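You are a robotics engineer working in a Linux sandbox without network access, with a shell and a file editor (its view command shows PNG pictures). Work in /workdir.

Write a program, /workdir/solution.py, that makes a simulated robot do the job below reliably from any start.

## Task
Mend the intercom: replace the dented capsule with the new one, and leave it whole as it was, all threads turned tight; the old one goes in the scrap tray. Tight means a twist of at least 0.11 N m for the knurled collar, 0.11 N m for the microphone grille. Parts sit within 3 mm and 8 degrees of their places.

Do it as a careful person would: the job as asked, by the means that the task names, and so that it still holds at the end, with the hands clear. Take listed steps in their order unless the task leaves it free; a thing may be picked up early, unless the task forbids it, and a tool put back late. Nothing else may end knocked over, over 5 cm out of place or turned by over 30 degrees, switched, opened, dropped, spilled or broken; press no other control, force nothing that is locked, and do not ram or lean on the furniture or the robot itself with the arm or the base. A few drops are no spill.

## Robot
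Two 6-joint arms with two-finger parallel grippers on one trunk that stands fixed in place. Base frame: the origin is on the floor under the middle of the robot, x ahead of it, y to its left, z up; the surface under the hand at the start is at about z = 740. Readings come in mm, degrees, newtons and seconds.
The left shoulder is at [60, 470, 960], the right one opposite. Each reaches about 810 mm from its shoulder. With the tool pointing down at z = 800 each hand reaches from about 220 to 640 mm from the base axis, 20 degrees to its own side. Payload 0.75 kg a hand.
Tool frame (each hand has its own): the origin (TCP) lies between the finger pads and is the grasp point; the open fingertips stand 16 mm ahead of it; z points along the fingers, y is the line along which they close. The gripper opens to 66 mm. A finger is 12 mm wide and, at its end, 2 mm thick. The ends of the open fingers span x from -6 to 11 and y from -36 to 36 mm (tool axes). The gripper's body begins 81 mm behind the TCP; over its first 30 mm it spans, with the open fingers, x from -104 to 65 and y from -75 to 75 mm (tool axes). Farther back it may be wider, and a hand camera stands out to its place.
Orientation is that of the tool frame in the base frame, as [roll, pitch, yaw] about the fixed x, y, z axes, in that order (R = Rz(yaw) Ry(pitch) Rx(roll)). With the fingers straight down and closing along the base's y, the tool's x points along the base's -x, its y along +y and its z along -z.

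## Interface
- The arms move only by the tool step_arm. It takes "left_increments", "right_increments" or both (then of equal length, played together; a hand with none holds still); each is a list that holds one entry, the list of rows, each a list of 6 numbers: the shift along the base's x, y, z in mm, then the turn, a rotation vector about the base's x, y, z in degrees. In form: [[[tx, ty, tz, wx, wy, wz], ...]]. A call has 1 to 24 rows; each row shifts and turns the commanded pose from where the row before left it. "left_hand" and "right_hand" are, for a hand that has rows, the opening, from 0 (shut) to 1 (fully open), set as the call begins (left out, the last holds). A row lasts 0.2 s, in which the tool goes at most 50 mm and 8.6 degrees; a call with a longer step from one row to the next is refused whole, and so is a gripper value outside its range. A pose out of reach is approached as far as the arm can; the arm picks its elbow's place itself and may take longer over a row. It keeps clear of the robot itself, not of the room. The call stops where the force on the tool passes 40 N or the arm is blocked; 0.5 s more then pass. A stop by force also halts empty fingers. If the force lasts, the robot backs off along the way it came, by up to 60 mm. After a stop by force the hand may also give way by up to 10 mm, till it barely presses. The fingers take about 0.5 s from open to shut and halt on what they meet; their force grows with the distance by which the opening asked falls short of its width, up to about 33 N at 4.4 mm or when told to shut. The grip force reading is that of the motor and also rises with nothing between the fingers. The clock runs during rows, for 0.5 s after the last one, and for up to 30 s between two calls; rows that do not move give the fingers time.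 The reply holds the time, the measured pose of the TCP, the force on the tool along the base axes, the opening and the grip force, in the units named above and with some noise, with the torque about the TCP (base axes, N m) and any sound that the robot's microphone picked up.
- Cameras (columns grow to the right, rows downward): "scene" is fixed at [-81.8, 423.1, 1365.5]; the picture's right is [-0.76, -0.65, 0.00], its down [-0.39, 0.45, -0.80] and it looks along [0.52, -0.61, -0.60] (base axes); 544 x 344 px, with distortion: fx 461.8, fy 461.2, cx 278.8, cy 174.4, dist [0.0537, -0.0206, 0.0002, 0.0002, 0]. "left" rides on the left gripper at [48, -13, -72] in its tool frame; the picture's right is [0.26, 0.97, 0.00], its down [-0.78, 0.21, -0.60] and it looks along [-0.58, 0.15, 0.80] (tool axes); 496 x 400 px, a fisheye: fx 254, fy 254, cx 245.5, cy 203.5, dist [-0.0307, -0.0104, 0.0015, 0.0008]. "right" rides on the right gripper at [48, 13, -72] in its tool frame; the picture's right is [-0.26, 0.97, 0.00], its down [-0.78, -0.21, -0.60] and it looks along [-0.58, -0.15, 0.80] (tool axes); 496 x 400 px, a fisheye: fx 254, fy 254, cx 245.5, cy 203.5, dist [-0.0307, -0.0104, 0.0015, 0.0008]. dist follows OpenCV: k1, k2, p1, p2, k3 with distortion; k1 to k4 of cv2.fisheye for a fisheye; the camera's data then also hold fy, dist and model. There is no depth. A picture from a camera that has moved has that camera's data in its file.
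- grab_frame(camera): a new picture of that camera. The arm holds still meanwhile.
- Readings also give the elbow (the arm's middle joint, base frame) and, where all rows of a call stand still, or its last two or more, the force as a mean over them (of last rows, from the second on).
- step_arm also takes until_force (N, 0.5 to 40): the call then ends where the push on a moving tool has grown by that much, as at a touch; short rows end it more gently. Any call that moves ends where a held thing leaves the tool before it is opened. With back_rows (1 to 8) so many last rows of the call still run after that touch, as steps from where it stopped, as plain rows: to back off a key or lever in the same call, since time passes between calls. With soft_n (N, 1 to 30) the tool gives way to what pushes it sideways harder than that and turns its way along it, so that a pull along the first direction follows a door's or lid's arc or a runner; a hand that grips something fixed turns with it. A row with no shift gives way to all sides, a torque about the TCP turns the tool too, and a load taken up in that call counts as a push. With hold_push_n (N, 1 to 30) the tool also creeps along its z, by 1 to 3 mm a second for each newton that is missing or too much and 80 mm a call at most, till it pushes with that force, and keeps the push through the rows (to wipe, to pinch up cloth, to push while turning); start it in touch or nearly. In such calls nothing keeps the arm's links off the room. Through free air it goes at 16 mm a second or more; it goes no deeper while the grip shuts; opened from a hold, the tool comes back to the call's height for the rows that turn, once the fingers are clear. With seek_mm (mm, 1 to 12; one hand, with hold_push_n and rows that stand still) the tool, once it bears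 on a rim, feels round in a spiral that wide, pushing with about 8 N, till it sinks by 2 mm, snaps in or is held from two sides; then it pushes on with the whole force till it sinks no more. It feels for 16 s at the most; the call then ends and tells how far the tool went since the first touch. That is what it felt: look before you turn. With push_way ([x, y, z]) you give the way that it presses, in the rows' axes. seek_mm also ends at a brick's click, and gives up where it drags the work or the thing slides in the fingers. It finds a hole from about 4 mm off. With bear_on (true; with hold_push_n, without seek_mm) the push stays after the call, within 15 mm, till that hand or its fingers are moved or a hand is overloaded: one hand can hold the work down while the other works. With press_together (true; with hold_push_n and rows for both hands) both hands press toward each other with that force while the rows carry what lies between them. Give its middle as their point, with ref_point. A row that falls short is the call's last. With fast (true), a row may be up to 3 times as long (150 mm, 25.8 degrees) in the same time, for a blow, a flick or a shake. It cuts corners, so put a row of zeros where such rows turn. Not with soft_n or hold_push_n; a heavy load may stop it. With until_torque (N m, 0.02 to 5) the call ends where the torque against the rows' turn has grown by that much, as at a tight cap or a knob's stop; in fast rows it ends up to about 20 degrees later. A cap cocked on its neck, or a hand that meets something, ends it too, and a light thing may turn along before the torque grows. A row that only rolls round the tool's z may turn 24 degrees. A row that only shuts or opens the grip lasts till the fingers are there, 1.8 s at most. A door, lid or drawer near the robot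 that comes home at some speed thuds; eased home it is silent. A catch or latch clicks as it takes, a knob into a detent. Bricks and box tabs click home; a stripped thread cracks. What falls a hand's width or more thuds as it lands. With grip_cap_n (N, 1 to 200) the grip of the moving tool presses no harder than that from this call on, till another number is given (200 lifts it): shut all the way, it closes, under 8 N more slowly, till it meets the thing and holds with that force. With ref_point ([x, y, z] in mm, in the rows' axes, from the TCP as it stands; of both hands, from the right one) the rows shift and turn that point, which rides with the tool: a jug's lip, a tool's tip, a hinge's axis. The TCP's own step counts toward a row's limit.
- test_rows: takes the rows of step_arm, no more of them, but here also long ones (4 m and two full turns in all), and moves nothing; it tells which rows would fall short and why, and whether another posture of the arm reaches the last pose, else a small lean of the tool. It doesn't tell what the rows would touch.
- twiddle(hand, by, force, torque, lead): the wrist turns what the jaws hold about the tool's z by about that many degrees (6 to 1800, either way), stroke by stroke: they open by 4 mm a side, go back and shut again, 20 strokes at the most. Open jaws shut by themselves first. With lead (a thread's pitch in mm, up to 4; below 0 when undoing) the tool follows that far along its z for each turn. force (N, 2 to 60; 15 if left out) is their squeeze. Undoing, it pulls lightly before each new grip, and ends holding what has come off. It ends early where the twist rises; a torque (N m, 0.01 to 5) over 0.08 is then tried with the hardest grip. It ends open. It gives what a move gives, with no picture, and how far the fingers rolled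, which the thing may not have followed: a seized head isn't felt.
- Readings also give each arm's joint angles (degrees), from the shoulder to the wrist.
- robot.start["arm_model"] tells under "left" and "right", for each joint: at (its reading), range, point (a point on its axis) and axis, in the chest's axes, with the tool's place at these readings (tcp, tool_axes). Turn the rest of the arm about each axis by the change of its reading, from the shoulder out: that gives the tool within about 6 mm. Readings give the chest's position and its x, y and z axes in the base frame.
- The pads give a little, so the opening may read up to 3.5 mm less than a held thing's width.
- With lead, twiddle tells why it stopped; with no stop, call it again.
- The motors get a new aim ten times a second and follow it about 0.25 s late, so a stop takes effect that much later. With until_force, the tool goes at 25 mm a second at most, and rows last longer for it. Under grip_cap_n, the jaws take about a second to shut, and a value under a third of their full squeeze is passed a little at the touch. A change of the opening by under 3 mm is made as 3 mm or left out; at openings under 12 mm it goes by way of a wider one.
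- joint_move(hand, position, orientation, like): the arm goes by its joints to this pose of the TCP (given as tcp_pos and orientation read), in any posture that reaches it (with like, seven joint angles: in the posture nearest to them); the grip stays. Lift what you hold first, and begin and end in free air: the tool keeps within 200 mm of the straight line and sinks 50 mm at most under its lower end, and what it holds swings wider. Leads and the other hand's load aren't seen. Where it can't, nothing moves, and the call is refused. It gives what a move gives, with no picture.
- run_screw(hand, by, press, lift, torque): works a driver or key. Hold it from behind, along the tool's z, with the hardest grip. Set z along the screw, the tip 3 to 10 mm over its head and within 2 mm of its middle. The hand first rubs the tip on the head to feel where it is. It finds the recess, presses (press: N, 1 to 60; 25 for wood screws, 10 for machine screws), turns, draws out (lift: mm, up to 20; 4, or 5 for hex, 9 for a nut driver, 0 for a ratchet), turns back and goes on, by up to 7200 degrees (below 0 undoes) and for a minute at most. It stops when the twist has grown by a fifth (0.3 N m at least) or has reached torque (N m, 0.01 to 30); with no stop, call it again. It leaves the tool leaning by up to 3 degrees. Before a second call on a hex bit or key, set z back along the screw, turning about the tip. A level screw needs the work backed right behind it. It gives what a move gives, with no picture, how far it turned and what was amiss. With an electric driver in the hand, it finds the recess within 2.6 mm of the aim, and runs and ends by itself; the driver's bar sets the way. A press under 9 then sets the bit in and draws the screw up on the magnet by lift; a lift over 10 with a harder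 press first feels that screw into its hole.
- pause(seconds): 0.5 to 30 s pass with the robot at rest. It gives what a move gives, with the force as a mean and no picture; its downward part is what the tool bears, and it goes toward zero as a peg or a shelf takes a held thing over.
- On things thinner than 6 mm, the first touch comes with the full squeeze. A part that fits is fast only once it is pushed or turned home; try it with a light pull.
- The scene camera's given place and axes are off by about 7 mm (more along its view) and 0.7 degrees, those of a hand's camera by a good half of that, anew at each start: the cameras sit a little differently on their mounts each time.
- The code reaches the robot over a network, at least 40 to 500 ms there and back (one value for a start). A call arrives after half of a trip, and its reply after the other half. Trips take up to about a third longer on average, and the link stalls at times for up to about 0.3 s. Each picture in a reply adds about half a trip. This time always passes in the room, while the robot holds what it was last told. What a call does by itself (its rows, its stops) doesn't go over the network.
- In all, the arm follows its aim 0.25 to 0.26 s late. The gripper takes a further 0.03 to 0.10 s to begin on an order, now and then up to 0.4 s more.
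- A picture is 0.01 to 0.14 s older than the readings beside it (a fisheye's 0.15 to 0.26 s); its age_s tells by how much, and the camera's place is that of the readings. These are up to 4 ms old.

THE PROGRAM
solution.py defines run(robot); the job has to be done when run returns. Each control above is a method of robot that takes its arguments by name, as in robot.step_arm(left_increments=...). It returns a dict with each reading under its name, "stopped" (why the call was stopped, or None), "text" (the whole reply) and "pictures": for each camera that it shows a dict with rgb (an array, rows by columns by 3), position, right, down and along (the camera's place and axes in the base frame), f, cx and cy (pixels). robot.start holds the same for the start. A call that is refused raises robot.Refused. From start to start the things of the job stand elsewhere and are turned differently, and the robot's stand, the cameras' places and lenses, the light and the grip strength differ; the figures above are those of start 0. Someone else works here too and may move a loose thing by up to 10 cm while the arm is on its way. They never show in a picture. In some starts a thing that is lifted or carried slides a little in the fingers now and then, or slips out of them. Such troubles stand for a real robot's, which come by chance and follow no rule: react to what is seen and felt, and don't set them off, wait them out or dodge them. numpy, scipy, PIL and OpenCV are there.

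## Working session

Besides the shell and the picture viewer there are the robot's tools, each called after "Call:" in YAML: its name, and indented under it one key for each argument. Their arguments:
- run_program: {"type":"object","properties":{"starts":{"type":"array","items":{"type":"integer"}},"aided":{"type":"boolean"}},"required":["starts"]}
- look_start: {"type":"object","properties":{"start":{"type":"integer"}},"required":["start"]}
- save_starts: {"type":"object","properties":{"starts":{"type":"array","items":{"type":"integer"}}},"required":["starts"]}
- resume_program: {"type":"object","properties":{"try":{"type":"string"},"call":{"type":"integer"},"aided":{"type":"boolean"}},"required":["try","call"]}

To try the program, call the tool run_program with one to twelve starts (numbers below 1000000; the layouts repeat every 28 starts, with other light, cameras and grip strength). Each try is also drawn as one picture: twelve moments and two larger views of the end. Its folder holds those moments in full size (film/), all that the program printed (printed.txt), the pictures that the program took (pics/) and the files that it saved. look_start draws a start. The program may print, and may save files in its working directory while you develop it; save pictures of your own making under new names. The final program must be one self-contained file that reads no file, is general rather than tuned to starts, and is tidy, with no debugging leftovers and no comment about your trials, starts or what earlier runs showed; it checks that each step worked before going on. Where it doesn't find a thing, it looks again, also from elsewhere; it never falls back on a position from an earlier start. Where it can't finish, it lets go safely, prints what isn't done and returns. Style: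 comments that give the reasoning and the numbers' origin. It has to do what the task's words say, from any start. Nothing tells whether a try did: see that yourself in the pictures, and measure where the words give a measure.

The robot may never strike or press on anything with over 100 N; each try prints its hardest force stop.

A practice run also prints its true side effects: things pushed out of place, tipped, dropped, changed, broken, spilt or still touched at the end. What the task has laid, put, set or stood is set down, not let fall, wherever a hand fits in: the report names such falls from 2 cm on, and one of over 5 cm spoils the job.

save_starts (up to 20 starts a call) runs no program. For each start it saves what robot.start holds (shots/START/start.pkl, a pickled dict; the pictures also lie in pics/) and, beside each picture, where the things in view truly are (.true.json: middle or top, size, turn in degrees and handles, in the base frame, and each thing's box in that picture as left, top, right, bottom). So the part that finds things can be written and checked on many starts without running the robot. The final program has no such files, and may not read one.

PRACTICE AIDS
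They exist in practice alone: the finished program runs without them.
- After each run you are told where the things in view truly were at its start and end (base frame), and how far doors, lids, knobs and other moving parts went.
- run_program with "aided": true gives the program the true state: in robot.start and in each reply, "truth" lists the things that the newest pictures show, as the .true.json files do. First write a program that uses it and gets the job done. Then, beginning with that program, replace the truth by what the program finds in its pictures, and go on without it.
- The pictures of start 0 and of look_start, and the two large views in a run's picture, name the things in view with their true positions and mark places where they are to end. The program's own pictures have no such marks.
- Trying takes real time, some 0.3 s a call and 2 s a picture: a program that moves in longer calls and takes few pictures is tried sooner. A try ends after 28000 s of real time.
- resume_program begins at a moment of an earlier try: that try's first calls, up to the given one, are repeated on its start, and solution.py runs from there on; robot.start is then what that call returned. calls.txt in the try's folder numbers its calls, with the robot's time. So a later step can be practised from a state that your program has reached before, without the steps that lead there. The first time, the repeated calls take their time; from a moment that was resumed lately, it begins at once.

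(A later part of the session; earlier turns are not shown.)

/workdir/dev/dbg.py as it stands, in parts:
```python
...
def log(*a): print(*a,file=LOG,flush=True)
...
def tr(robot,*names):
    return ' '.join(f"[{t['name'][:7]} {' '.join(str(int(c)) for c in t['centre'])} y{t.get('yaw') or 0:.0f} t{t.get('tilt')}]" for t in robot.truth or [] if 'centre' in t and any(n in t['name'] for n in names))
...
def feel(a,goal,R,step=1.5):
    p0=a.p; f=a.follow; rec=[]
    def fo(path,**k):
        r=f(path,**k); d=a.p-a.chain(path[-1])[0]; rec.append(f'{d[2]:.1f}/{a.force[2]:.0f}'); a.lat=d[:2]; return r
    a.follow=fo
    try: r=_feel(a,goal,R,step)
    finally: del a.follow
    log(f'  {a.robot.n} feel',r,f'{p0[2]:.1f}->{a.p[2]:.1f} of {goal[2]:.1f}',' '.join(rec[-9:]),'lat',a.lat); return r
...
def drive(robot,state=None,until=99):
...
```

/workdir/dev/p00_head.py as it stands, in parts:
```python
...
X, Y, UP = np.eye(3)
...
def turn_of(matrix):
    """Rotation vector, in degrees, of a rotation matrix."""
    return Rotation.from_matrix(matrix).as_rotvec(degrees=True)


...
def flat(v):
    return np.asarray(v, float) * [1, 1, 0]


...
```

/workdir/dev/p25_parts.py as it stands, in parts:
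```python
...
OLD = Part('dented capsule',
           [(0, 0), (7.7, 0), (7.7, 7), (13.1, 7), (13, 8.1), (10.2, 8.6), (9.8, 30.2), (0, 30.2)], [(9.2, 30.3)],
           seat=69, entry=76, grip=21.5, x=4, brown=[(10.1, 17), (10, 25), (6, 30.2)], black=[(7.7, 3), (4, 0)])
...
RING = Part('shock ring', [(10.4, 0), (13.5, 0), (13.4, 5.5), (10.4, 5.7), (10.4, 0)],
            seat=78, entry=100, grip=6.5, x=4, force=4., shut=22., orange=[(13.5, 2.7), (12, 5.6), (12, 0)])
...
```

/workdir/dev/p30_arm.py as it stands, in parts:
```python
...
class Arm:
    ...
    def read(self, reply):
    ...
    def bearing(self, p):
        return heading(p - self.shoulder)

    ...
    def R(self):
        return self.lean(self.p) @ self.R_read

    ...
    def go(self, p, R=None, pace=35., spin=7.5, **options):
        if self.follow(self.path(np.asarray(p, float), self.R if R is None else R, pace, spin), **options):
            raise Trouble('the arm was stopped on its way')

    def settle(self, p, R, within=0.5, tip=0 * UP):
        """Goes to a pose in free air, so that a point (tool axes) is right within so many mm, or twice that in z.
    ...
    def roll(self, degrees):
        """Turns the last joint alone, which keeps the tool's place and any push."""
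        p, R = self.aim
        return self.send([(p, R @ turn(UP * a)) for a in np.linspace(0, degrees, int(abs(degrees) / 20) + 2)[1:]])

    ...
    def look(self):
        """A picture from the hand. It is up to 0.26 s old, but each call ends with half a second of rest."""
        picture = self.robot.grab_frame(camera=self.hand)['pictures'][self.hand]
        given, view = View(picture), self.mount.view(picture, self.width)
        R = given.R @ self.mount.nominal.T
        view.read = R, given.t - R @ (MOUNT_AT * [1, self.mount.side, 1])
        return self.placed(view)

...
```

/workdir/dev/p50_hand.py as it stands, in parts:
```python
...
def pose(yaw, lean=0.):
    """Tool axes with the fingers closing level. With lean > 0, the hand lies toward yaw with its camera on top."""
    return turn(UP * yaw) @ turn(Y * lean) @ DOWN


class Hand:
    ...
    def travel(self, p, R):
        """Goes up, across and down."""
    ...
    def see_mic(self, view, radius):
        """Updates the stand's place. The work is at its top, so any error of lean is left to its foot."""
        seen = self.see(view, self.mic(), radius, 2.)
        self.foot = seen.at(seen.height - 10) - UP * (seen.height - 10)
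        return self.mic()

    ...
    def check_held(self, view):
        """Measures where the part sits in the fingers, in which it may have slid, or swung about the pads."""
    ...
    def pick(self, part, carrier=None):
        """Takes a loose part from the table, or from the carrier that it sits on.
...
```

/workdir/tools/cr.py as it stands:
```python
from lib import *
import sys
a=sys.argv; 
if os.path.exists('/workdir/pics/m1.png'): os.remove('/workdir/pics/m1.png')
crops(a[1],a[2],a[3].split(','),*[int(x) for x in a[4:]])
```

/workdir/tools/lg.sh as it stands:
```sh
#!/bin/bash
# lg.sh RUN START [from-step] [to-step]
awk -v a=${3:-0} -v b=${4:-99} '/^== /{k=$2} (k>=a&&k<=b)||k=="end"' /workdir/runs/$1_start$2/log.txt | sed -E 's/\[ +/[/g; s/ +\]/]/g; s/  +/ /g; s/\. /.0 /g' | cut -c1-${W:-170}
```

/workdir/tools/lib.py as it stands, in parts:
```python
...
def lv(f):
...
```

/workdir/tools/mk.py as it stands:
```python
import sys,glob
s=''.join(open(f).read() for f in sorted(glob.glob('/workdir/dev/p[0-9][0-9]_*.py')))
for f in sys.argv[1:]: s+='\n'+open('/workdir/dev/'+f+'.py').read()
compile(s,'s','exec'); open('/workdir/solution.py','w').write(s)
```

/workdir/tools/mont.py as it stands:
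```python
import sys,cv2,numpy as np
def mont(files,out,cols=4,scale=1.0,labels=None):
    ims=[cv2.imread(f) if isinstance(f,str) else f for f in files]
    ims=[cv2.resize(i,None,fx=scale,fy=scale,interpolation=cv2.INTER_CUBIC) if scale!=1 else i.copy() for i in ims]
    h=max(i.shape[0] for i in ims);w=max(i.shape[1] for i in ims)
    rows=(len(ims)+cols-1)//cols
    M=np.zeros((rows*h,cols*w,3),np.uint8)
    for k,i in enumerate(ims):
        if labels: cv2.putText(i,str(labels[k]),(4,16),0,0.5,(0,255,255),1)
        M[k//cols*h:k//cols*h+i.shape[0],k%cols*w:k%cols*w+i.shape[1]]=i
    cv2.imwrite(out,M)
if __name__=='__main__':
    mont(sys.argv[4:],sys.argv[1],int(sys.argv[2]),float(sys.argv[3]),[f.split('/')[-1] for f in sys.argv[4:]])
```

```bash
cd /workdir && ls runs | tail -9 && for s in 6 7 8 9 10 11 12 13; do echo $s $(stat -c %y runs/055_start$s/log.txt | cut -c12-19); done; tools/lg.sh 055 10 9 9 | grep -v "see mic" | head -40
```

```text
054_start5
055_start10
055_start11
055_start12
055_start13
055_start6
055_start7
055_start8
055_start9
6 13:37:33
7 13:33:35
8 13:30:34
9 13:38:37
10 13:23:35
11 13:23:11
12 13:07:55
13 13:37:57
== 9 put on the knurled collar call 354 t 640 [interco 428 -146 778 y-133 t0]
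 choose 6 [333.7 -230.3 759.7] yaw -49 lean 0
 359 see knurle [333.8 -230.5 740.7] d [0.2 -0.2 1.] tilt [-0.0 0.] 0.79 0.77
 363 see knurle [334.1 -230.9 740.2] d [0.2 -0.4 -0.5] tilt [-0.0 0.] 0.81 0.80
 366 see knurle [334.0 -231.1 740.7] d [-0.0 -0.2 0.4] tilt [-0.1 0.1] 0.74 0.76
 368 shut knurle [0.2 0.0 19.8] w 35.1 p [332.7 -230.8 760.7] q [-0.1 37.4 90.9]
 370 held knurle [-0.2 -0.0 20.3] 0.1 w 35.1 <[-0.3 -0.1 0.5] 0 0.82 0.81> <[-0.5 -0.1 0.5] -1 0.82 0.81> [knurled 332 -228 781 y-157 t0]
 >> 371 step_arm heard: thud | stopped in row 6 (right hand): the held thing left the tool; the commanded pose is now the measured one
!! 371 Trying again, since the arm was stopped on its way.
!! 372 Trying again, since the knurled collar is not where it was.
 383 see grille [333.1 -46.4 735.3] d [-15.2 19.7 -4.5] tilt [-0.3 0.1] 0.10 0.17
 386 located grille [309.2 -3.7 768.2] [0.5 0.5] 0.84 
 389 see pop fi [308.2 -137.2 732.3] d [1.0 0.4 -7.6] tilt [-0.9 -2.7] 0.83 0.84
 393 see dented [530.2 -246.1 735.8] d [1.3 0.2 -4.8] tilt [0.1 0.1] 0.73 0.80
 393 sit knurled collar [-0.1 -0.2 -4.1] 0.36 0.06
 397 see knurle [348.8 -218.3 745.7] d [19.3 13.7 6.] tilt [-0.0 0.] 0.09 0.12
 400 located knurled collar [379.5 -202.3 748.4] [177.7 26.8] 0.80 
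 choose 219 [380.7 -209.0 757.7] yaw -80 lean 38
 405 see knurle [379.2 -201.3 761.9] d [-0.7 1.9 3.9] tilt [-155.0 -79.4] 0.84 0.61
 409 see knurle [379.4 -201.1 760.7] d [0.2 -0.2 -1.3] tilt [-128.9 -120.3] 0.93 0.49
 >> 414 step_arm stopped in row 4 (right hand): the force on the tool passed its limit at 47 N (the readings are from after the stop); the commanded pose is now the measu
 >> 416 step_arm stopped in row 3 (right hand): the force on the tool passed its limit at 42 N (the readings are from after the stop); the commanded pose is now the measu
 >> 417 step_arm stopped in row 4 (right hand): the force on the tool passed its limit at 42 N (the readings are from after the stop); the commanded pose is now the measu
 >> 418 step_arm stopped in row 4 (right hand): the force on the tool passed its limit at 43 N (the readings are from after the stop); the commanded pose is now the measu
 >> 419 step_arm stopped in row 4 (right hand): the force on the tool passed its limit at 41 N (the readings are from after the stop); the commanded pose is now the measu
 427 see knurle [379.8 -201.3 760.3] d [0.4 -0.4 -0.3] tilt [-69.3 -163.1] 0.87 0.56
 445 see knurle [383.6 -200.9 760.8] d [4.1 0.4 0.5] tilt [-144.2 -105.1] 0.83 0.55
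 450 see knurle [386.5 -204.7 760.7] d [2.7 -3.9 -0.1] tilt [-74.0 -161.8] 0.87 0.59
 452 shut knurle [2.1 0.0 1.5] w 35.5 p [385.6 -207.1 760.8] q [63.7 41.8 50.9]
 454 held knurle [3.3 -0.0 2.] 143.1 w 35.5 <[1.1 -0.0 0.6] 143 0.89 0.62> <[1.1 -0.0 0.6] 143 0.90 0.62> [knurled 383 -202 779 y84 t180]
 choose 3 [484.0 -415.7 761.4] yaw -84 lean -53
 459 held knurle [2.9 -0.0 2.5] 143.1 w 35.5 <[-0.4 -0.1 0.4] 143 0.75 0.72> <[-0.5 -0.1 0.4] 145 0.79 0.76> [knurled 483 -425 787 y6 t90]
 471 feel True 778.6->763.7 of 745.4 -2.4/2 -2.0/3 -2.6/2 -2.8/3 -2.4/2 -2.0/4 -1.8/4 -0.5/6 1.0/9 lat [2.0 -16.]
 474 let go knurle [486.1 -432.3 759.9] [90.7 5.3]
 choose 0 [487.0 -448.0 766.3] yaw -87 lean 38
 480 see knurle [488.6 -429.1 759.5] d [2.5 3.1 2.1] tilt [88.8 4.9] 0.86 0.73
 483 see knurle [489.1 -427.0 752.8] d [0.2 2.1 -7.1] tilt [91.6 2.5] 0.66 0.70
 485 see knurle [489.0 -428.5 756.9] d [0.1 -1.5 4.1] tilt [91.3 4.] 0.70 0.75
 488 see knurle [489.1 -428.6 758.8] d [-0.1 -0.0 1.7] tilt [92.8 2.5] 0.56 0.66
 490 see knurle [488.5 -428.1 755.9] d [-0.4 0.5 -2.9] tilt [92.5 4.5] 0.80 0.78
```

```bash
cd /workdir && tools/lg.sh 055 10 9 9 | grep -v "see mic" | sed -n '41,75p' | cut -c1-150; grep -E "let go grille|see grille" runs/055_start10/log.txt | head -5 | tail -3; grep "held grille" runs/055_start10/log.txt | tail -1 | cut -c100-
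```

```text
 492 shut knurle [5.8 -0.0 18.9] w 34.3 p [490.3 -444.6 767.] q [42.0 62.3 48.7]
 494 held knurle [6.1 -0.0 20.] 54.4 w 34.3 <[0.3 -0.1 1.] 54 0.88 0.79> <[0.4 -0.1 0.8] 55 0.87 0.79> [knurled 488 -441 787 y-5 t90]
 choose 61 [546.9 -407.6 756.2] yaw -261 lean -54
 499 held knurle [7.7 0.0 15.7] 54.4 w 34.3 <[1.6 0.0 -4.2] 54 0.90 0.79> <[1.4 0.0 -3.9] 54 0.89 0.79> [knurled 543 -400 781 y99 t1]
 509 feel True 771.1->759.0 of 739.1 -2.6/3 -3.8/4 -3.2/3 -2.4/3 -2.6/3 -2.6/3 -1.8/2 -0.4/8 lat [0.5 -1.7]
 512 let go knurle [546.6 -400.8 743.5] [-0.9 -0.]
 choose 0 [546.6 -400.8 759.9] yaw 8 lean 0
 518 see knurle [546.1 -402.5 740.] d [-0.5 -1.7 0.1] tilt [0.0 -0.] 0.76 0.72
 525 see knurle [547.1 -408.5 729.] d [0.9 -5.9 -11.] tilt [0.0 -0.] 0.23 0.36
!! 525 Trying again, since the knurled collar is not where it was.
 536 see grille [309.3 -5.7 740.3] d [0.4 -0.4 0.5] tilt [-1.7 0.5] 0.75 0.81
 540 see pop fi [308.2 -137.3 732.4] d [-0.2 0.1 0.1] tilt [-1.9 -3.4] 0.78 0.81
 544 see dented [529.9 -246.3 736.5] d [-0.3 -0.3 0.8] tilt [0.5 0.1] 0.77 0.81
 544 sit knurled collar [-0.1 -0.1 -3.9] 0.31 0.06
 548 see knurle [541.3 -411.2 742.3] d [-5.3 -10.5 2.4] tilt [-0.2 -0.3] 0.90 0.82
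 choose 0 [541.3 -411.2 762.3] yaw 7 lean 0
 551 see knurle [541.0 -411.8 740.2] d [-0.3 -0.6 -2.1] tilt [0.0 -0.] 0.76 0.72
 561 see knurle [546.9 -419.4 735.2] d [5.8 -7.5 -5.] tilt [0.0 -0.] 0.28 0.44
!! 561 Trying again, since the knurled collar is not where it was.
 572 see grille [309.7 -4.7 739.7] d [0.2 0.3 -0.6] tilt [-0.9 0.3] 0.75 0.82
 576 see pop fi [308.6 -137.6 732.3] d [0.4 -0.1 -0.1] tilt [-2.8 -3.1] 0.84 0.85
 580 see dented [529.5 -246.5 738.1] d [-0.5 0.0 1.6] tilt [-0.1 -0.2] 0.75 0.81
 580 sit knurled collar [-0.0 -0.1 -2.3] 0.28 0.06
 584 see knurle [543.6 -419.5 741.6] d [2.3 -8.3 -0.8] tilt [-0.0 -0.2] 0.94 0.83
 choose 0 [543.6 -419.5 761.6] yaw 6 lean 0
 587 see knurle [543.6 -419.9 739.7] d [0.1 -0.4 -1.8] tilt [0.0 -0.] 0.74 0.73
 592 see knurle [541.1 -418.2 742.8] d [-2.5 1.7 3.1] tilt [0.0 -0.] 0.18 0.22
!! 592 Trying again, since the knurled collar is not where it was.
 603 see grille [309.0 -5.0 739.8] d [-0.4 -0.2 0.1] tilt [-1.0 0.7] 0.67 0.76
 607 see pop fi [308.2 -137.2 731.2] d [-0.3 0.4 -1.1] tilt [-2.9 -3.] 0.85 0.85
 611 see dented [529.8 -246.6 738.] d [0.5 -0.3 -0.2] tilt [0.5 0.2] 0.75 0.80
 611 sit knurled collar [-0.1 0.1 -0.9] 0.28 0.05
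 615 see knurle [541.4 -397.8 735.8] d [-2.7 21.5 -5.8] tilt [1.0 -3.4] 0.88 0.93
 choose 0 [541.4 -397.8 755.8] yaw 9 lean 0
 620 see knurle [538.6 -399.1 739.8] d [-2.8 -1.3 4.] tilt [0.0 -0.] 0.79 0.75
  93 let go grille [348.2 -65.9 739.6] [-0.   0.2]
  383 see grille [333.1 -46.4 735.3] d [-15.2  19.7  -4.5] tilt [-0.3  0.1] 0.10 0.17
  536 see grille [309.3  -5.7 740.3] d [ 0.4 -0.4  0.5] tilt [-1.7  0.5] 0.75 0.81
0.81 0.82> [microph 350 -61 795 y49 t1]
```

```bash
cd /workdir && tools/lg.sh 055 11 8 8 | grep -v "see mic" | head -32 | cut -c1-175; cd tools; ls ../runs/055_start11/*.view | sed 's/.*\///; s/.view//' | sort -n | awk '$1>325 && $1<400' | tr '\n' ' '
```

```text
== 8 put on the shock ring call 316 t 565 [interco 275 -143 778 y-59 t0]
 choose 0 [307.0 -0.9 766.9] yaw 62 lean 0
 321 see dented+shock [306.0 -3.6 740.] d [0.8 0.8 -0.4] tilt [0.0 0.] 0.69 0.67
 327 see dented+shock [306.1 -3.5 739.9] d [0.1 0.1 -0.1] tilt [0.0 0.] 0.66 0.61
 334 see dented+shock [306.2 -3.4 740.2] d [0.2 0.1 0.3] tilt [0.0 -0.] 0.69 0.59
 337 shut shock [3.8 -0.0 18.1] w 25.8 p [307.9 0.1 767.7] q [-0.5 59.9 0.2]
 339 held shock [4.4 -0.0 17.8] 0.3 w 25.8 <[0.5 -0.0 -0.3] 0 0.90 0.82> <[1.2 0.0 -1.4] 3 0.98 0.85> [shock r 306 -5 783 y-54 t0]
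 343 held shock [4.4 -0.0 17.8] 0.3 w 25.8 <[0.0 -0.1 0.] 0 0.93 0.76> <[0.4 -0.0 -0.6] 2 0.95 0.76> [shock r 274 -143 866 y-60 t1]
 345 held shock [4.4 -0.0 17.8] 0.3 w 25.8 <[0.0 -0.0 -0.] 0 0.93 0.77> <[0.4 -0.0 -0.7] 2 0.95 0.79> [shock r 274 -142 852 y-60 t0]
 355 held shock [4.3 -0.0 17.9] 0.3 w 25.8 <[-0.1 -0.1 0.1] 0 0.90 0.78> <[0.3 -0.0 -0.5] 2 0.95 0.79> [shock r 276 -142 846 y-60 t0]
 358 held shock [4.3 -0.0 17.9] 0.3 w 25.8 <[0.0 -0.1 -0.] 0 0.90 0.78> <[0.4 -0.1 -0.6] 2 0.95 0.80> [shock r 276 -143 847 y-60 t1]
 365 feel True 861.5->852.3 of 833.6 1.9/1 -0.1/2 1.7/6 1.8/7 2.5/8 3.2/8 4.7/10 lat [0.7 2.1]
 short 16.2
 368 held shock [7.4 -0.0 6.5] 14.1 w 25.8 <[-3.6 -0.0 1.] 0 0.32 0.35> <[3.1 -0.0 -11.4] 14 0.56 0.49> [shock r 275 -142 871 y-62 t29]
 371 held shock [7.7 0.0 5.8] 14.1 w 25.8 <[0.3 0.1 -0.7] 14 0.43 0.46> <[0.3 -0.1 5.6] 29 0.54 0.55> [shock r 279 -139 844 y-63 t16]
 378 held shock [7.7 0.0 5.8] 14.1 w 25.8 <[-2.0 0.1 1.3] 14 0.35 0.27> <[-3.7 -0.0 5.4] 41 0.39 0.32> [shock r 278 -139 839 y-59 t44]
 379 held shock [7.7 0.0 5.8] 14.1 w 25.8 <[-2.2 0.1 1.8] 14 0.40 0.30> <[-1.8 0.0 3.5] 39 0.36 0.34> [shock r 278 -139 839 y-59 t44]
 >> 385 step_arm stopped in row 2 (right hand): the held thing left the tool; the commanded pose is now the measured one
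 385 feel True 851.5->836.3 of 823.8 -0.2/11 -0.6/9 -0.1/9 0.3/10 -0.0/9 -3.3/3 lat [-1.2 -0.2]
 short 10.0
!! 388 Trying again, since the shock ring is not where it was.
 399 see grille [365.7 -67.9 740.6] d [0.6 -0.3 0.] tilt [-0.6 -0.7] 0.73 0.80
 403 see pop fi [395.8 -154.2 734.4] d [1.2 0.2 -6.1] tilt [1.0 -1.5] 0.82 0.83
 407 see knurle [410.7 -368.3 737.2] d [1.9 -1.5 -3.3] tilt [-1.7 -1.7] 0.74 0.80
 411 see dented [306.5 -4.2 738.8] d [0.3 -0.8 -1.4] tilt [0.1 0.2] 0.77 0.81
 411 sit shock ring [0.0 -0.1 4.8] 0.54 0.12
 415 see shock [282.1 -129.6 733.7] d [6.2 11.7 -6.6] tilt [-0.5 0.7] 0.48 0.08
 >> 441 step_arm right hand out of reach, approached as far as the arm can: row 1 (row 1: the arm is stretched; short by 5.0 mm and 0.0 degrees)
!! 442 Trying again, since the arm was stopped on its way.
 453 see grille [365.0 -67.5 740.8] d [0.0 0.2 0.2] tilt [-0.5 0.1] 0.73 0.80
 457 see pop fi [395.8 -154.4 735.] d [-0.2 -0.3 0.7] tilt [1.5 -2.3] 0.87 0.86
 461 see knurle [412.6 -367.0 733.5] d [1.2 1.0 -3.7] tilt [-0.3 -5.6] 0.76 0.86
327 334 339 343 345 355 358 368 371 378 379 388 394 396 399 
```

```bash
cd /workdir/tools && python3 cr.py 055 11 355,358,368,371,378,388 55 2 6 && cp ../pics/m1.png ../pics/m2.png && python3 - <<'E'
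from lib import *
ims=[]
for s,n in ((11,396),(11,415),(10,518),(10,525),(10,551),(10,561)):
    v=lv(f'/workdir/runs/055_start{s}/{n}'); ims.append(cv2.resize((255*(v.rgb[20:300,110:390,::-1]/255)**.6).astype('uint8'),(220,220)))
mont(ims,'/workdir/pics/m3.png',6)
cv2.imwrite('/workdir/pics/m1.png',np.vstack([cv2.imread('/workdir/pics/m2.png'),cv2.imread('/workdir/pics/m3.png')]))
E
```

```text
(no output)
```

View /workdir/pics/m1.png

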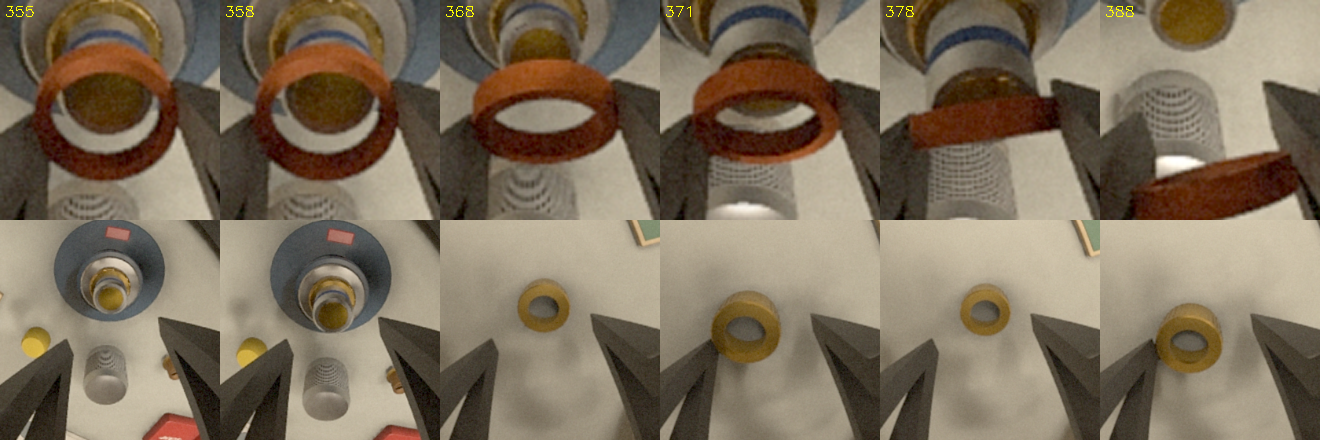

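```bash
cd /workdir
cp runs/055_start11/step8_316.pkl st.pkl && cat > dev/b4.py <<'E'
def run(robot):
    job=drive(robot,'/workdir/st.pkl',until=8); a=job.arm
    RING.force=200.; RING.shut=22.5
    job.pick(RING,OLD); R=pose(a.bearing(job.foot))
    over=lambda h,off=(0,0):job.foot+UP*h-R@job.held.foot+R@[off[0],off[1],0]
    job.travel(over(125),R); job.see_mic(a.look(),20)
    for off in ((0,0),(1,0),(0,1),(-1,0),(0,-1),(2,0),(0,2),(-2,0),(0,-2),(3,0),(0,3),(-2,-2)):
        a.settle(over(104,off),R,1.,job.held.foot); v=a.look(); job.see_mic(v,3); job.check_held(v)
        a.settle(over(103,off),R,.4,job.held.foot); q0=a.q; s=''
        log('V',off,'sag',np.round(a.sag,2).tolist(),'slack',np.round(a.slack,2).tolist())
        goal=over(88,off)
        for k in range(3):
            t=a.feel(goal,R,1.5); e=R.T@(a.p+a.R@job.held.foot-job.foot); s+=f' | {t} h{-e[2]:.1f} xy {e[0]:.1f},{e[1]:.1f} F{a.force[2]:.0f}'
            if not t: break
            for d in (15,-30,15): a.roll(d)
            e=R.T@(a.p+a.R@job.held.foot-job.foot); s+=f' tw h{-e[2]:.1f} xy {e[0]:.1f},{e[1]:.1f}'
        log('V    ',s,'dq',np.round(a.q-q0,2)[[0,3]].tolist())
        a.go(flat(a.p)+UP*over(110)[2],pace=3,learn=0.); a.look(); log('V    ',a.width,tr(a.robot,'ring','intercom mic'))
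E
python3 tools/mk.py dbg b4
```

```text
(no output)
```

Call:
resume_program:
  try: "055_start11"
  call: 316
  aided: true

```text
start 11: the program ran to its end; ended at 984 s after 292 calls; force stops 0; side effects: wj shock ring is still touched; picture: runs/056_start11/film.png
truly, at the start (base frame, mm): intercom microphone middle [276.0, -140.0, 778.0], turned -60.0 degrees; new capsule middle [381.0, -263.0, 763.0], turned -107.0 degrees; microphone grille middle [276.0, -140.0, 831.0], turned -60.0 degrees; scrap tray top [396.0, 146.0, 744.0], turned -69.0 degrees; scrap tray middle [396.0, 146.0, 751.0], turned -69.0 degrees; capsule board middle [413.0, -268.0, 748.0], turned -92.0 degrees; intercom leaflet middle [627.0, -123.0, 873.0], turned -89.0 degrees
truly, at the end (base frame, mm): intercom microphone middle [270.0, -149.0, 778.0], turned -57.0 degrees; shock ring middle [271.0, -150.0, 853.0], turned -63.0 degrees; pop filter middle [395.0, -155.0, 751.0], turned -103.0 degrees; new capsule middle [270.0, -149.0, 824.0], turned -80.0 degrees; knurled collar middle [409.0, -367.0, 750.0], turned -23.0 degrees; microphone grille middle [365.0, -68.0, 768.0], turned 15.0 degrees; dented capsule middle [307.0, -3.0, 755.0], turned -54.0 degrees; scrap tray top [396.0, 146.0, 744.0], turned -69.0 degrees; capsule board middle [413.0, -268.0, 748.0], turned -92.0 degrees; scrap tray middle [396.0, 146.0, 751.0], turned -69.0 degrees; intercom leaflet middle [627.0, -123.0, 873.0], turned -89.0 degrees; t-shirt middle [548.0, 405.0, 751.0], its own corners (two of the hem, then the upper outer ends) [[705.0, 450.0, 749.0], [705.0, 358.0, 750.0], [603.0, 305.0, 750.0], [603.0, 506.0, 750.0]], the middle of its top edge [731.0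, 405.0, 742.0], 29% lying open
317 done 317 0
```

```bash
cd /workdir && grep -E "^V|>>" runs/056*/log.txt | cut -c1-230 | sed 's/\[interco/[/; s/, /,/g'
```

```text
V (0,0) sag [0.15,-1.37,0.54,-0.14,-0.5,-0.17] slack [0.08,0.62,0.35,0.25,0.31,0.0]
V      | False h86.4 xy 1.2,-0.2 F3 dq [0.1,-0.27]
V     25.5 [ 275 -143 778 y-59 t0] [shock r 273 -142 852 y-59 t0]
V (1,0) sag [0.16,-1.36,0.54,-0.17,-0.48,-0.12] slack [0.07,0.63,0.36,0.22,0.29,0.04]
V      | False h86.8 xy 1.2,-0.1 F3 dq [0.08,-0.15]
V     25.3 [ 275 -143 778 y-59 t0] [shock r 275 -143 852 y-60 t0]
V (0,1) sag [0.26,-1.47,0.59,-0.13,-0.49,-0.15] slack [0.1,0.56,0.4,0.18,0.3,0.02]
V      | False h87.8 xy 0.8,0.8 F2 dq [-0.18,0.35]
V     25.3 [ 275 -143 778 y-59 t0] [shock r 274 -144 852 y-60 t1]
V (-1,0) sag [0.28,-1.34,0.54,-0.23,-0.51,0.1] slack [0.15,0.69,0.46,0.28,0.16,0.26]
V      | True h100.7 xy -0.7,-0.9 F13 tw h94.1 xy 1.4,0.7 | False h86.9 xy 0.4,1.2 F2 dq [0.12,0.08]
V     25.5 [ 275 -143 778 y-59 t0] [shock r 275 -143 852 y-60 t4]
V (0,-1) sag [0.34,-1.4,0.48,-0.25,-0.39,0.19] slack [0.14,0.67,0.37,0.17,0.19,0.15]
V      | True h100.8 xy 0.6,-1.5 F14 tw h96.5 xy 1.6,-0.2 | False h88.0 xy 1.3,-0.0 F4 dq [0.2,-0.15]
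V     25.5 [ 275 -143 778 y-59 t0] [shock r 275 -144 851 y-61 t4]
V (2,0) sag [0.39,-1.42,0.52,-0.21,-0.47,0.14] slack [0.13,0.63,0.41,0.21,0.27,0.21]
V      | True h100.6 xy 2.7,0.3 F10 tw h97.0 xy 1.4,1.4 | False h88.3 xy 1.1,1.1 F3 dq [-0.03,0.34]
V     25.3 [ 275 -143 778 y-59 t0] [shock r 274 -143 852 y-61 t6]
V (0,2) sag [0.4,-1.4,0.49,-0.23,-0.57,0.08] slack [0.14,0.64,0.43,0.24,0.24,0.15]
V      | True h101.7 xy -1.1,1.8 F9 tw h98.0 xy -0.4,0.6 | False h88.0 xy -0.2,0.4 F3 dq [-0.18,-0.26]
V     25.3 [ 275 -143 778 y-59 t0] [shock r 274 -143 852 y-62 t1]
V (-2,0) sag [0.38,-1.42,0.57,-0.25,-0.57,0.11] slack [0.15,0.63,0.25,0.26,0.22,0.19]
V      | True h100.9 xy -2.2,-0.4 F9 tw h99.9 xy -2.4,0.4 | True h99.1 xy -1.7,0.4 F11 tw h94.7 xy -0.4,1.4 | False h89.9 xy 0.1,1.1 F7 dq [-0.0,0.36]
V     25.3 [ 271 -149 778 y-58 t0] [shock r 275 -144 851 y-62 t8]
V (0,-2) sag [0.51,-1.52,0.64,-0.2,-0.63,0.18] slack [0.14,0.58,0.32,0.21,0.28,0.25]
V      | True h101.5 xy -0.4,-2.3 F16 tw h98.0 xy 1.0,0.3 | False h89.2 xy 1.7,0.7 F4 dq [0.22,0.48]
V     25.3 [ 270 -149 778 y-57 t0] [shock r 271 -150 852 y-62 t10]
V (3,0) sag [0.62,-1.45,0.67,-0.3,-0.67,0.34] slack [0.15,0.65,0.35,0.31,0.3,0.42]
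V      | True h102.5 xy 2.5,-1.0 F12 tw h99.3 xy 1.2,1.4 | False h88.7 xy 1.3,1.1 F3 dq [0.07,0.23]
V     25.3 [ 270 -149 778 y-57 t0] [shock r 270 -149 852 y-63 t7]
V (0,3) sag [0.65,-1.47,0.77,-0.39,-0.74,0.45] slack [0.17,0.62,0.32,0.4,0.33,0.22]
V      | True h99.8 xy -0.4,1.0 F11 tw h95.6 xy 0.9,1.7 | False h89.3 xy 1.0,1.6 F4 dq [-0.24,0.09]
V     25.3 [ 270 -149 778 y-57 t0] [shock r 269 -149 851 y-63 t10]
V (-2,-2) sag [0.61,-1.4,0.75,-0.3,-0.76,0.24] slack [0.21,0.7,0.34,0.25,0.23,0.43]
V      | True h100.3 xy -1.3,-0.6 F10 tw h96.6 xy 0.6,-0.1 | True h93.6 xy 1.1,0.1 F8 tw h90.3 xy 0.3,-0.2 | False h88.2 xy -0.3,0.1 F6 dq [0.34,-0.14]
V     25.3 [ 270 -149 778 y-57 t0] [shock r 271 -150 853 y-63 t7]
```

```bash
cd /workdir
cat > dev/b5.py <<'E'
def run(robot):
    job=drive(robot,'/workdir/st.pkl',until=8); a=job.arm
    p=np.array([380,-300,930.]); a.go(p,pose(a.bearing(p)))
    def raw(row,n,calls):
        p0,R0=a.p,a.R_read
        for _ in range(calls): a.read(a.robot.step_arm(right_increments=[[row]*n]))
        log('V',row,n*calls,'moved',np.round(a.p-p0,1),np.round(turn_of(a.R_read@R0.T),2).tolist())
    raw([0,5,0,0,0,2],1,1); raw([0,.04,0,0,0,.04],24,8); raw([0,.14,0,0,0,.014],24,4); raw([0,.004,0,0,0,.004],24,10);raw([0,.04,0,0,0,.04],1,60); raw([0,0,0,0,0,0],1,40)
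    raw([0,-5,0,0,0,-2],1,1)
    for k in range(3):
        p0=a.p
        for _ in range(15):
            for s in (1,-1): a.read(a.robot.step_arm(right_increments=[[[0,3*s,3*s,s*.3,s*.3,s*.5]]*2]))
        log('V to and fro',np.round(a.p-p0,1))
E
python3 tools/mk.py dbg b5
```

```text
(no output)
```

Call:
resume_program:
  try: "055_start11"
  call: 316
  aided: true

```text
start 11: the program ran to its end; ended at 909 s after 216 calls; force stops 0; side effects: none; picture: runs/057_start11/film.png
truly, at the start (base frame, mm): intercom microphone middle [276.0, -140.0, 778.0], turned -60.0 degrees; new capsule middle [381.0, -263.0, 763.0], turned -107.0 degrees; microphone grille middle [276.0, -140.0, 831.0], turned -60.0 degrees; scrap tray top [396.0, 146.0, 744.0], turned -69.0 degrees; scrap tray middle [396.0, 146.0, 751.0], turned -69.0 degrees; capsule board middle [413.0, -268.0, 748.0], turned -92.0 degrees; intercom leaflet middle [627.0, -123.0, 873.0], turned -89.0 degrees
truly, at the end (base frame, mm): intercom microphone middle [275.0, -143.0, 778.0], turned -59.0 degrees; shock ring middle [305.0, -5.0, 752.0], turned -55.0 degrees; pop filter middle [395.0, -155.0, 751.0], turned -103.0 degrees; new capsule middle [275.0, -143.0, 825.0], turned -78.0 degrees; knurled collar middle [409.0, -367.0, 750.0], turned -23.0 degrees; microphone grille middle [365.0, -68.0, 768.0], turned 15.0 degrees; dented capsule middle [306.0, -5.0, 755.0], turned -54.0 degrees; scrap tray top [396.0, 146.0, 744.0], turned -69.0 degrees; capsule board middle [413.0, -268.0, 748.0], turned -92.0 degrees; intercom leaflet middle [627.0, -123.0, 873.0], turned -89.0 degrees; t-shirt middle [548.0, 405.0, 751.0], its own corners (two of the hem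, then the upper outer ends) [[705.0, 450.0, 749.0], [705.0, 358.0, 750.0], [603.0, 305.0, 750.0], [603.0, 506.0, 750.0]], the middle of its top edge [731.0, 405.0, 742.0], 29% lying open; scrap tray middle [396.0, 146.0, 751.0], turned -69.0 degrees
317 done 317 0
```

```bash
cd /workdir; grep -E "^V|>>" runs/057*/log.txt | cut -c1-200; for s in 7 8; do grep -E "twist [0-9]" runs/055_start$s/log.txt | cut -c1-330; done
```

```text
V [0, 5, 0, 0, 0, 2] 1 moved [-1.6  5.4  0.6] [0.31, 0.06, 1.81]
V [0, 0.04, 0, 0, 0, 0.04] 192 moved [1.4 1.3 0.4] [-0.14, 0.03, 7.7]
V [0, 0.14, 0, 0, 0, 0.014] 96 moved [-0.9  7.9  0.2] [-0.0, 0.0, 1.0]
V [0, 0.004, 0, 0, 0, 0.004] 240 moved [ 0.6  1.1 -0.3] [-0.0, 0.0, 0.1]
V [0, 0.04, 0, 0, 0, 0.04] 60 moved [0.2 0.1 0.1] [0.0, -0.0, 2.5]
V [0, 0, 0, 0, 0, 0] 40 moved [ 0.2  0.2 -0.6] [0.08, 0.07, 0.0]
V [0, -5, 0, 0, 0, -2] 1 moved [ 0.3 -2.7 -1.2] [-0.13, 0.15, -1.4]
V to and fro [-0.6 -0.6  0.4]
V to and fro [0.4 0.4 1.6]
V to and fro [-0.3 -0.4 -0.1]
  twist 63 -6 6 -3* -5 -4 -6 -9 -6 -6 -1 -1 -9 -4 -7 1 3* 0 1 5* -2 -2 2 3* 6 -2* 5 5* 0 -4 -9 -5 2 3* -1 3 3* -5 -1 -6 -6 -4 -4 -5 -4 -4 -1 -2 2 -1* 1 0 -2 -1 5 7* 6 4* 3 3* -4 -4 11 15*
  twist 69 1 -1 3 -7 1 -4 -3 -6 -4 -6 -7 -7 -3 -4 -5 -1 3 2* 3 5* -3 4 3* -1 9 0* 4 6* 6 3* -4 6 3* 3 3* -3 -6 -7 -6 -3 -2 -4 -6 -4 -1 -4 0 6 6* 6 6* -1 4 5* 2 3* 1 2 6* 1 4 4* 6 5* 2 9 12* 20 14*
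  twist 54 -3 -4 0 2 2 -3 5 3* 1 6 -4 3 5 0 1 6 5 2 0 -5 -2 1 -4 8 4* 9 5* -3 0 2 -6 3 3 0 -1 -1 -3 0 1 0 0 -3 1 4 3 -2 3 -1 -6 1 14 12* 47 45*
  twist 60 6 10 -4 0 1 2 -1 1 0 -3 -2 3 -5 0 -3 0 2 2 -3 9 9* 8 8* 7 9* 7 6* 3 6 3 3 -3 2 -1 -2 -4 -5 -5 0 -3 -3 -1 3 8 5* 3 5 4 5 -1 4 7 4* 5 18 16* 13 15* 21 20*
```

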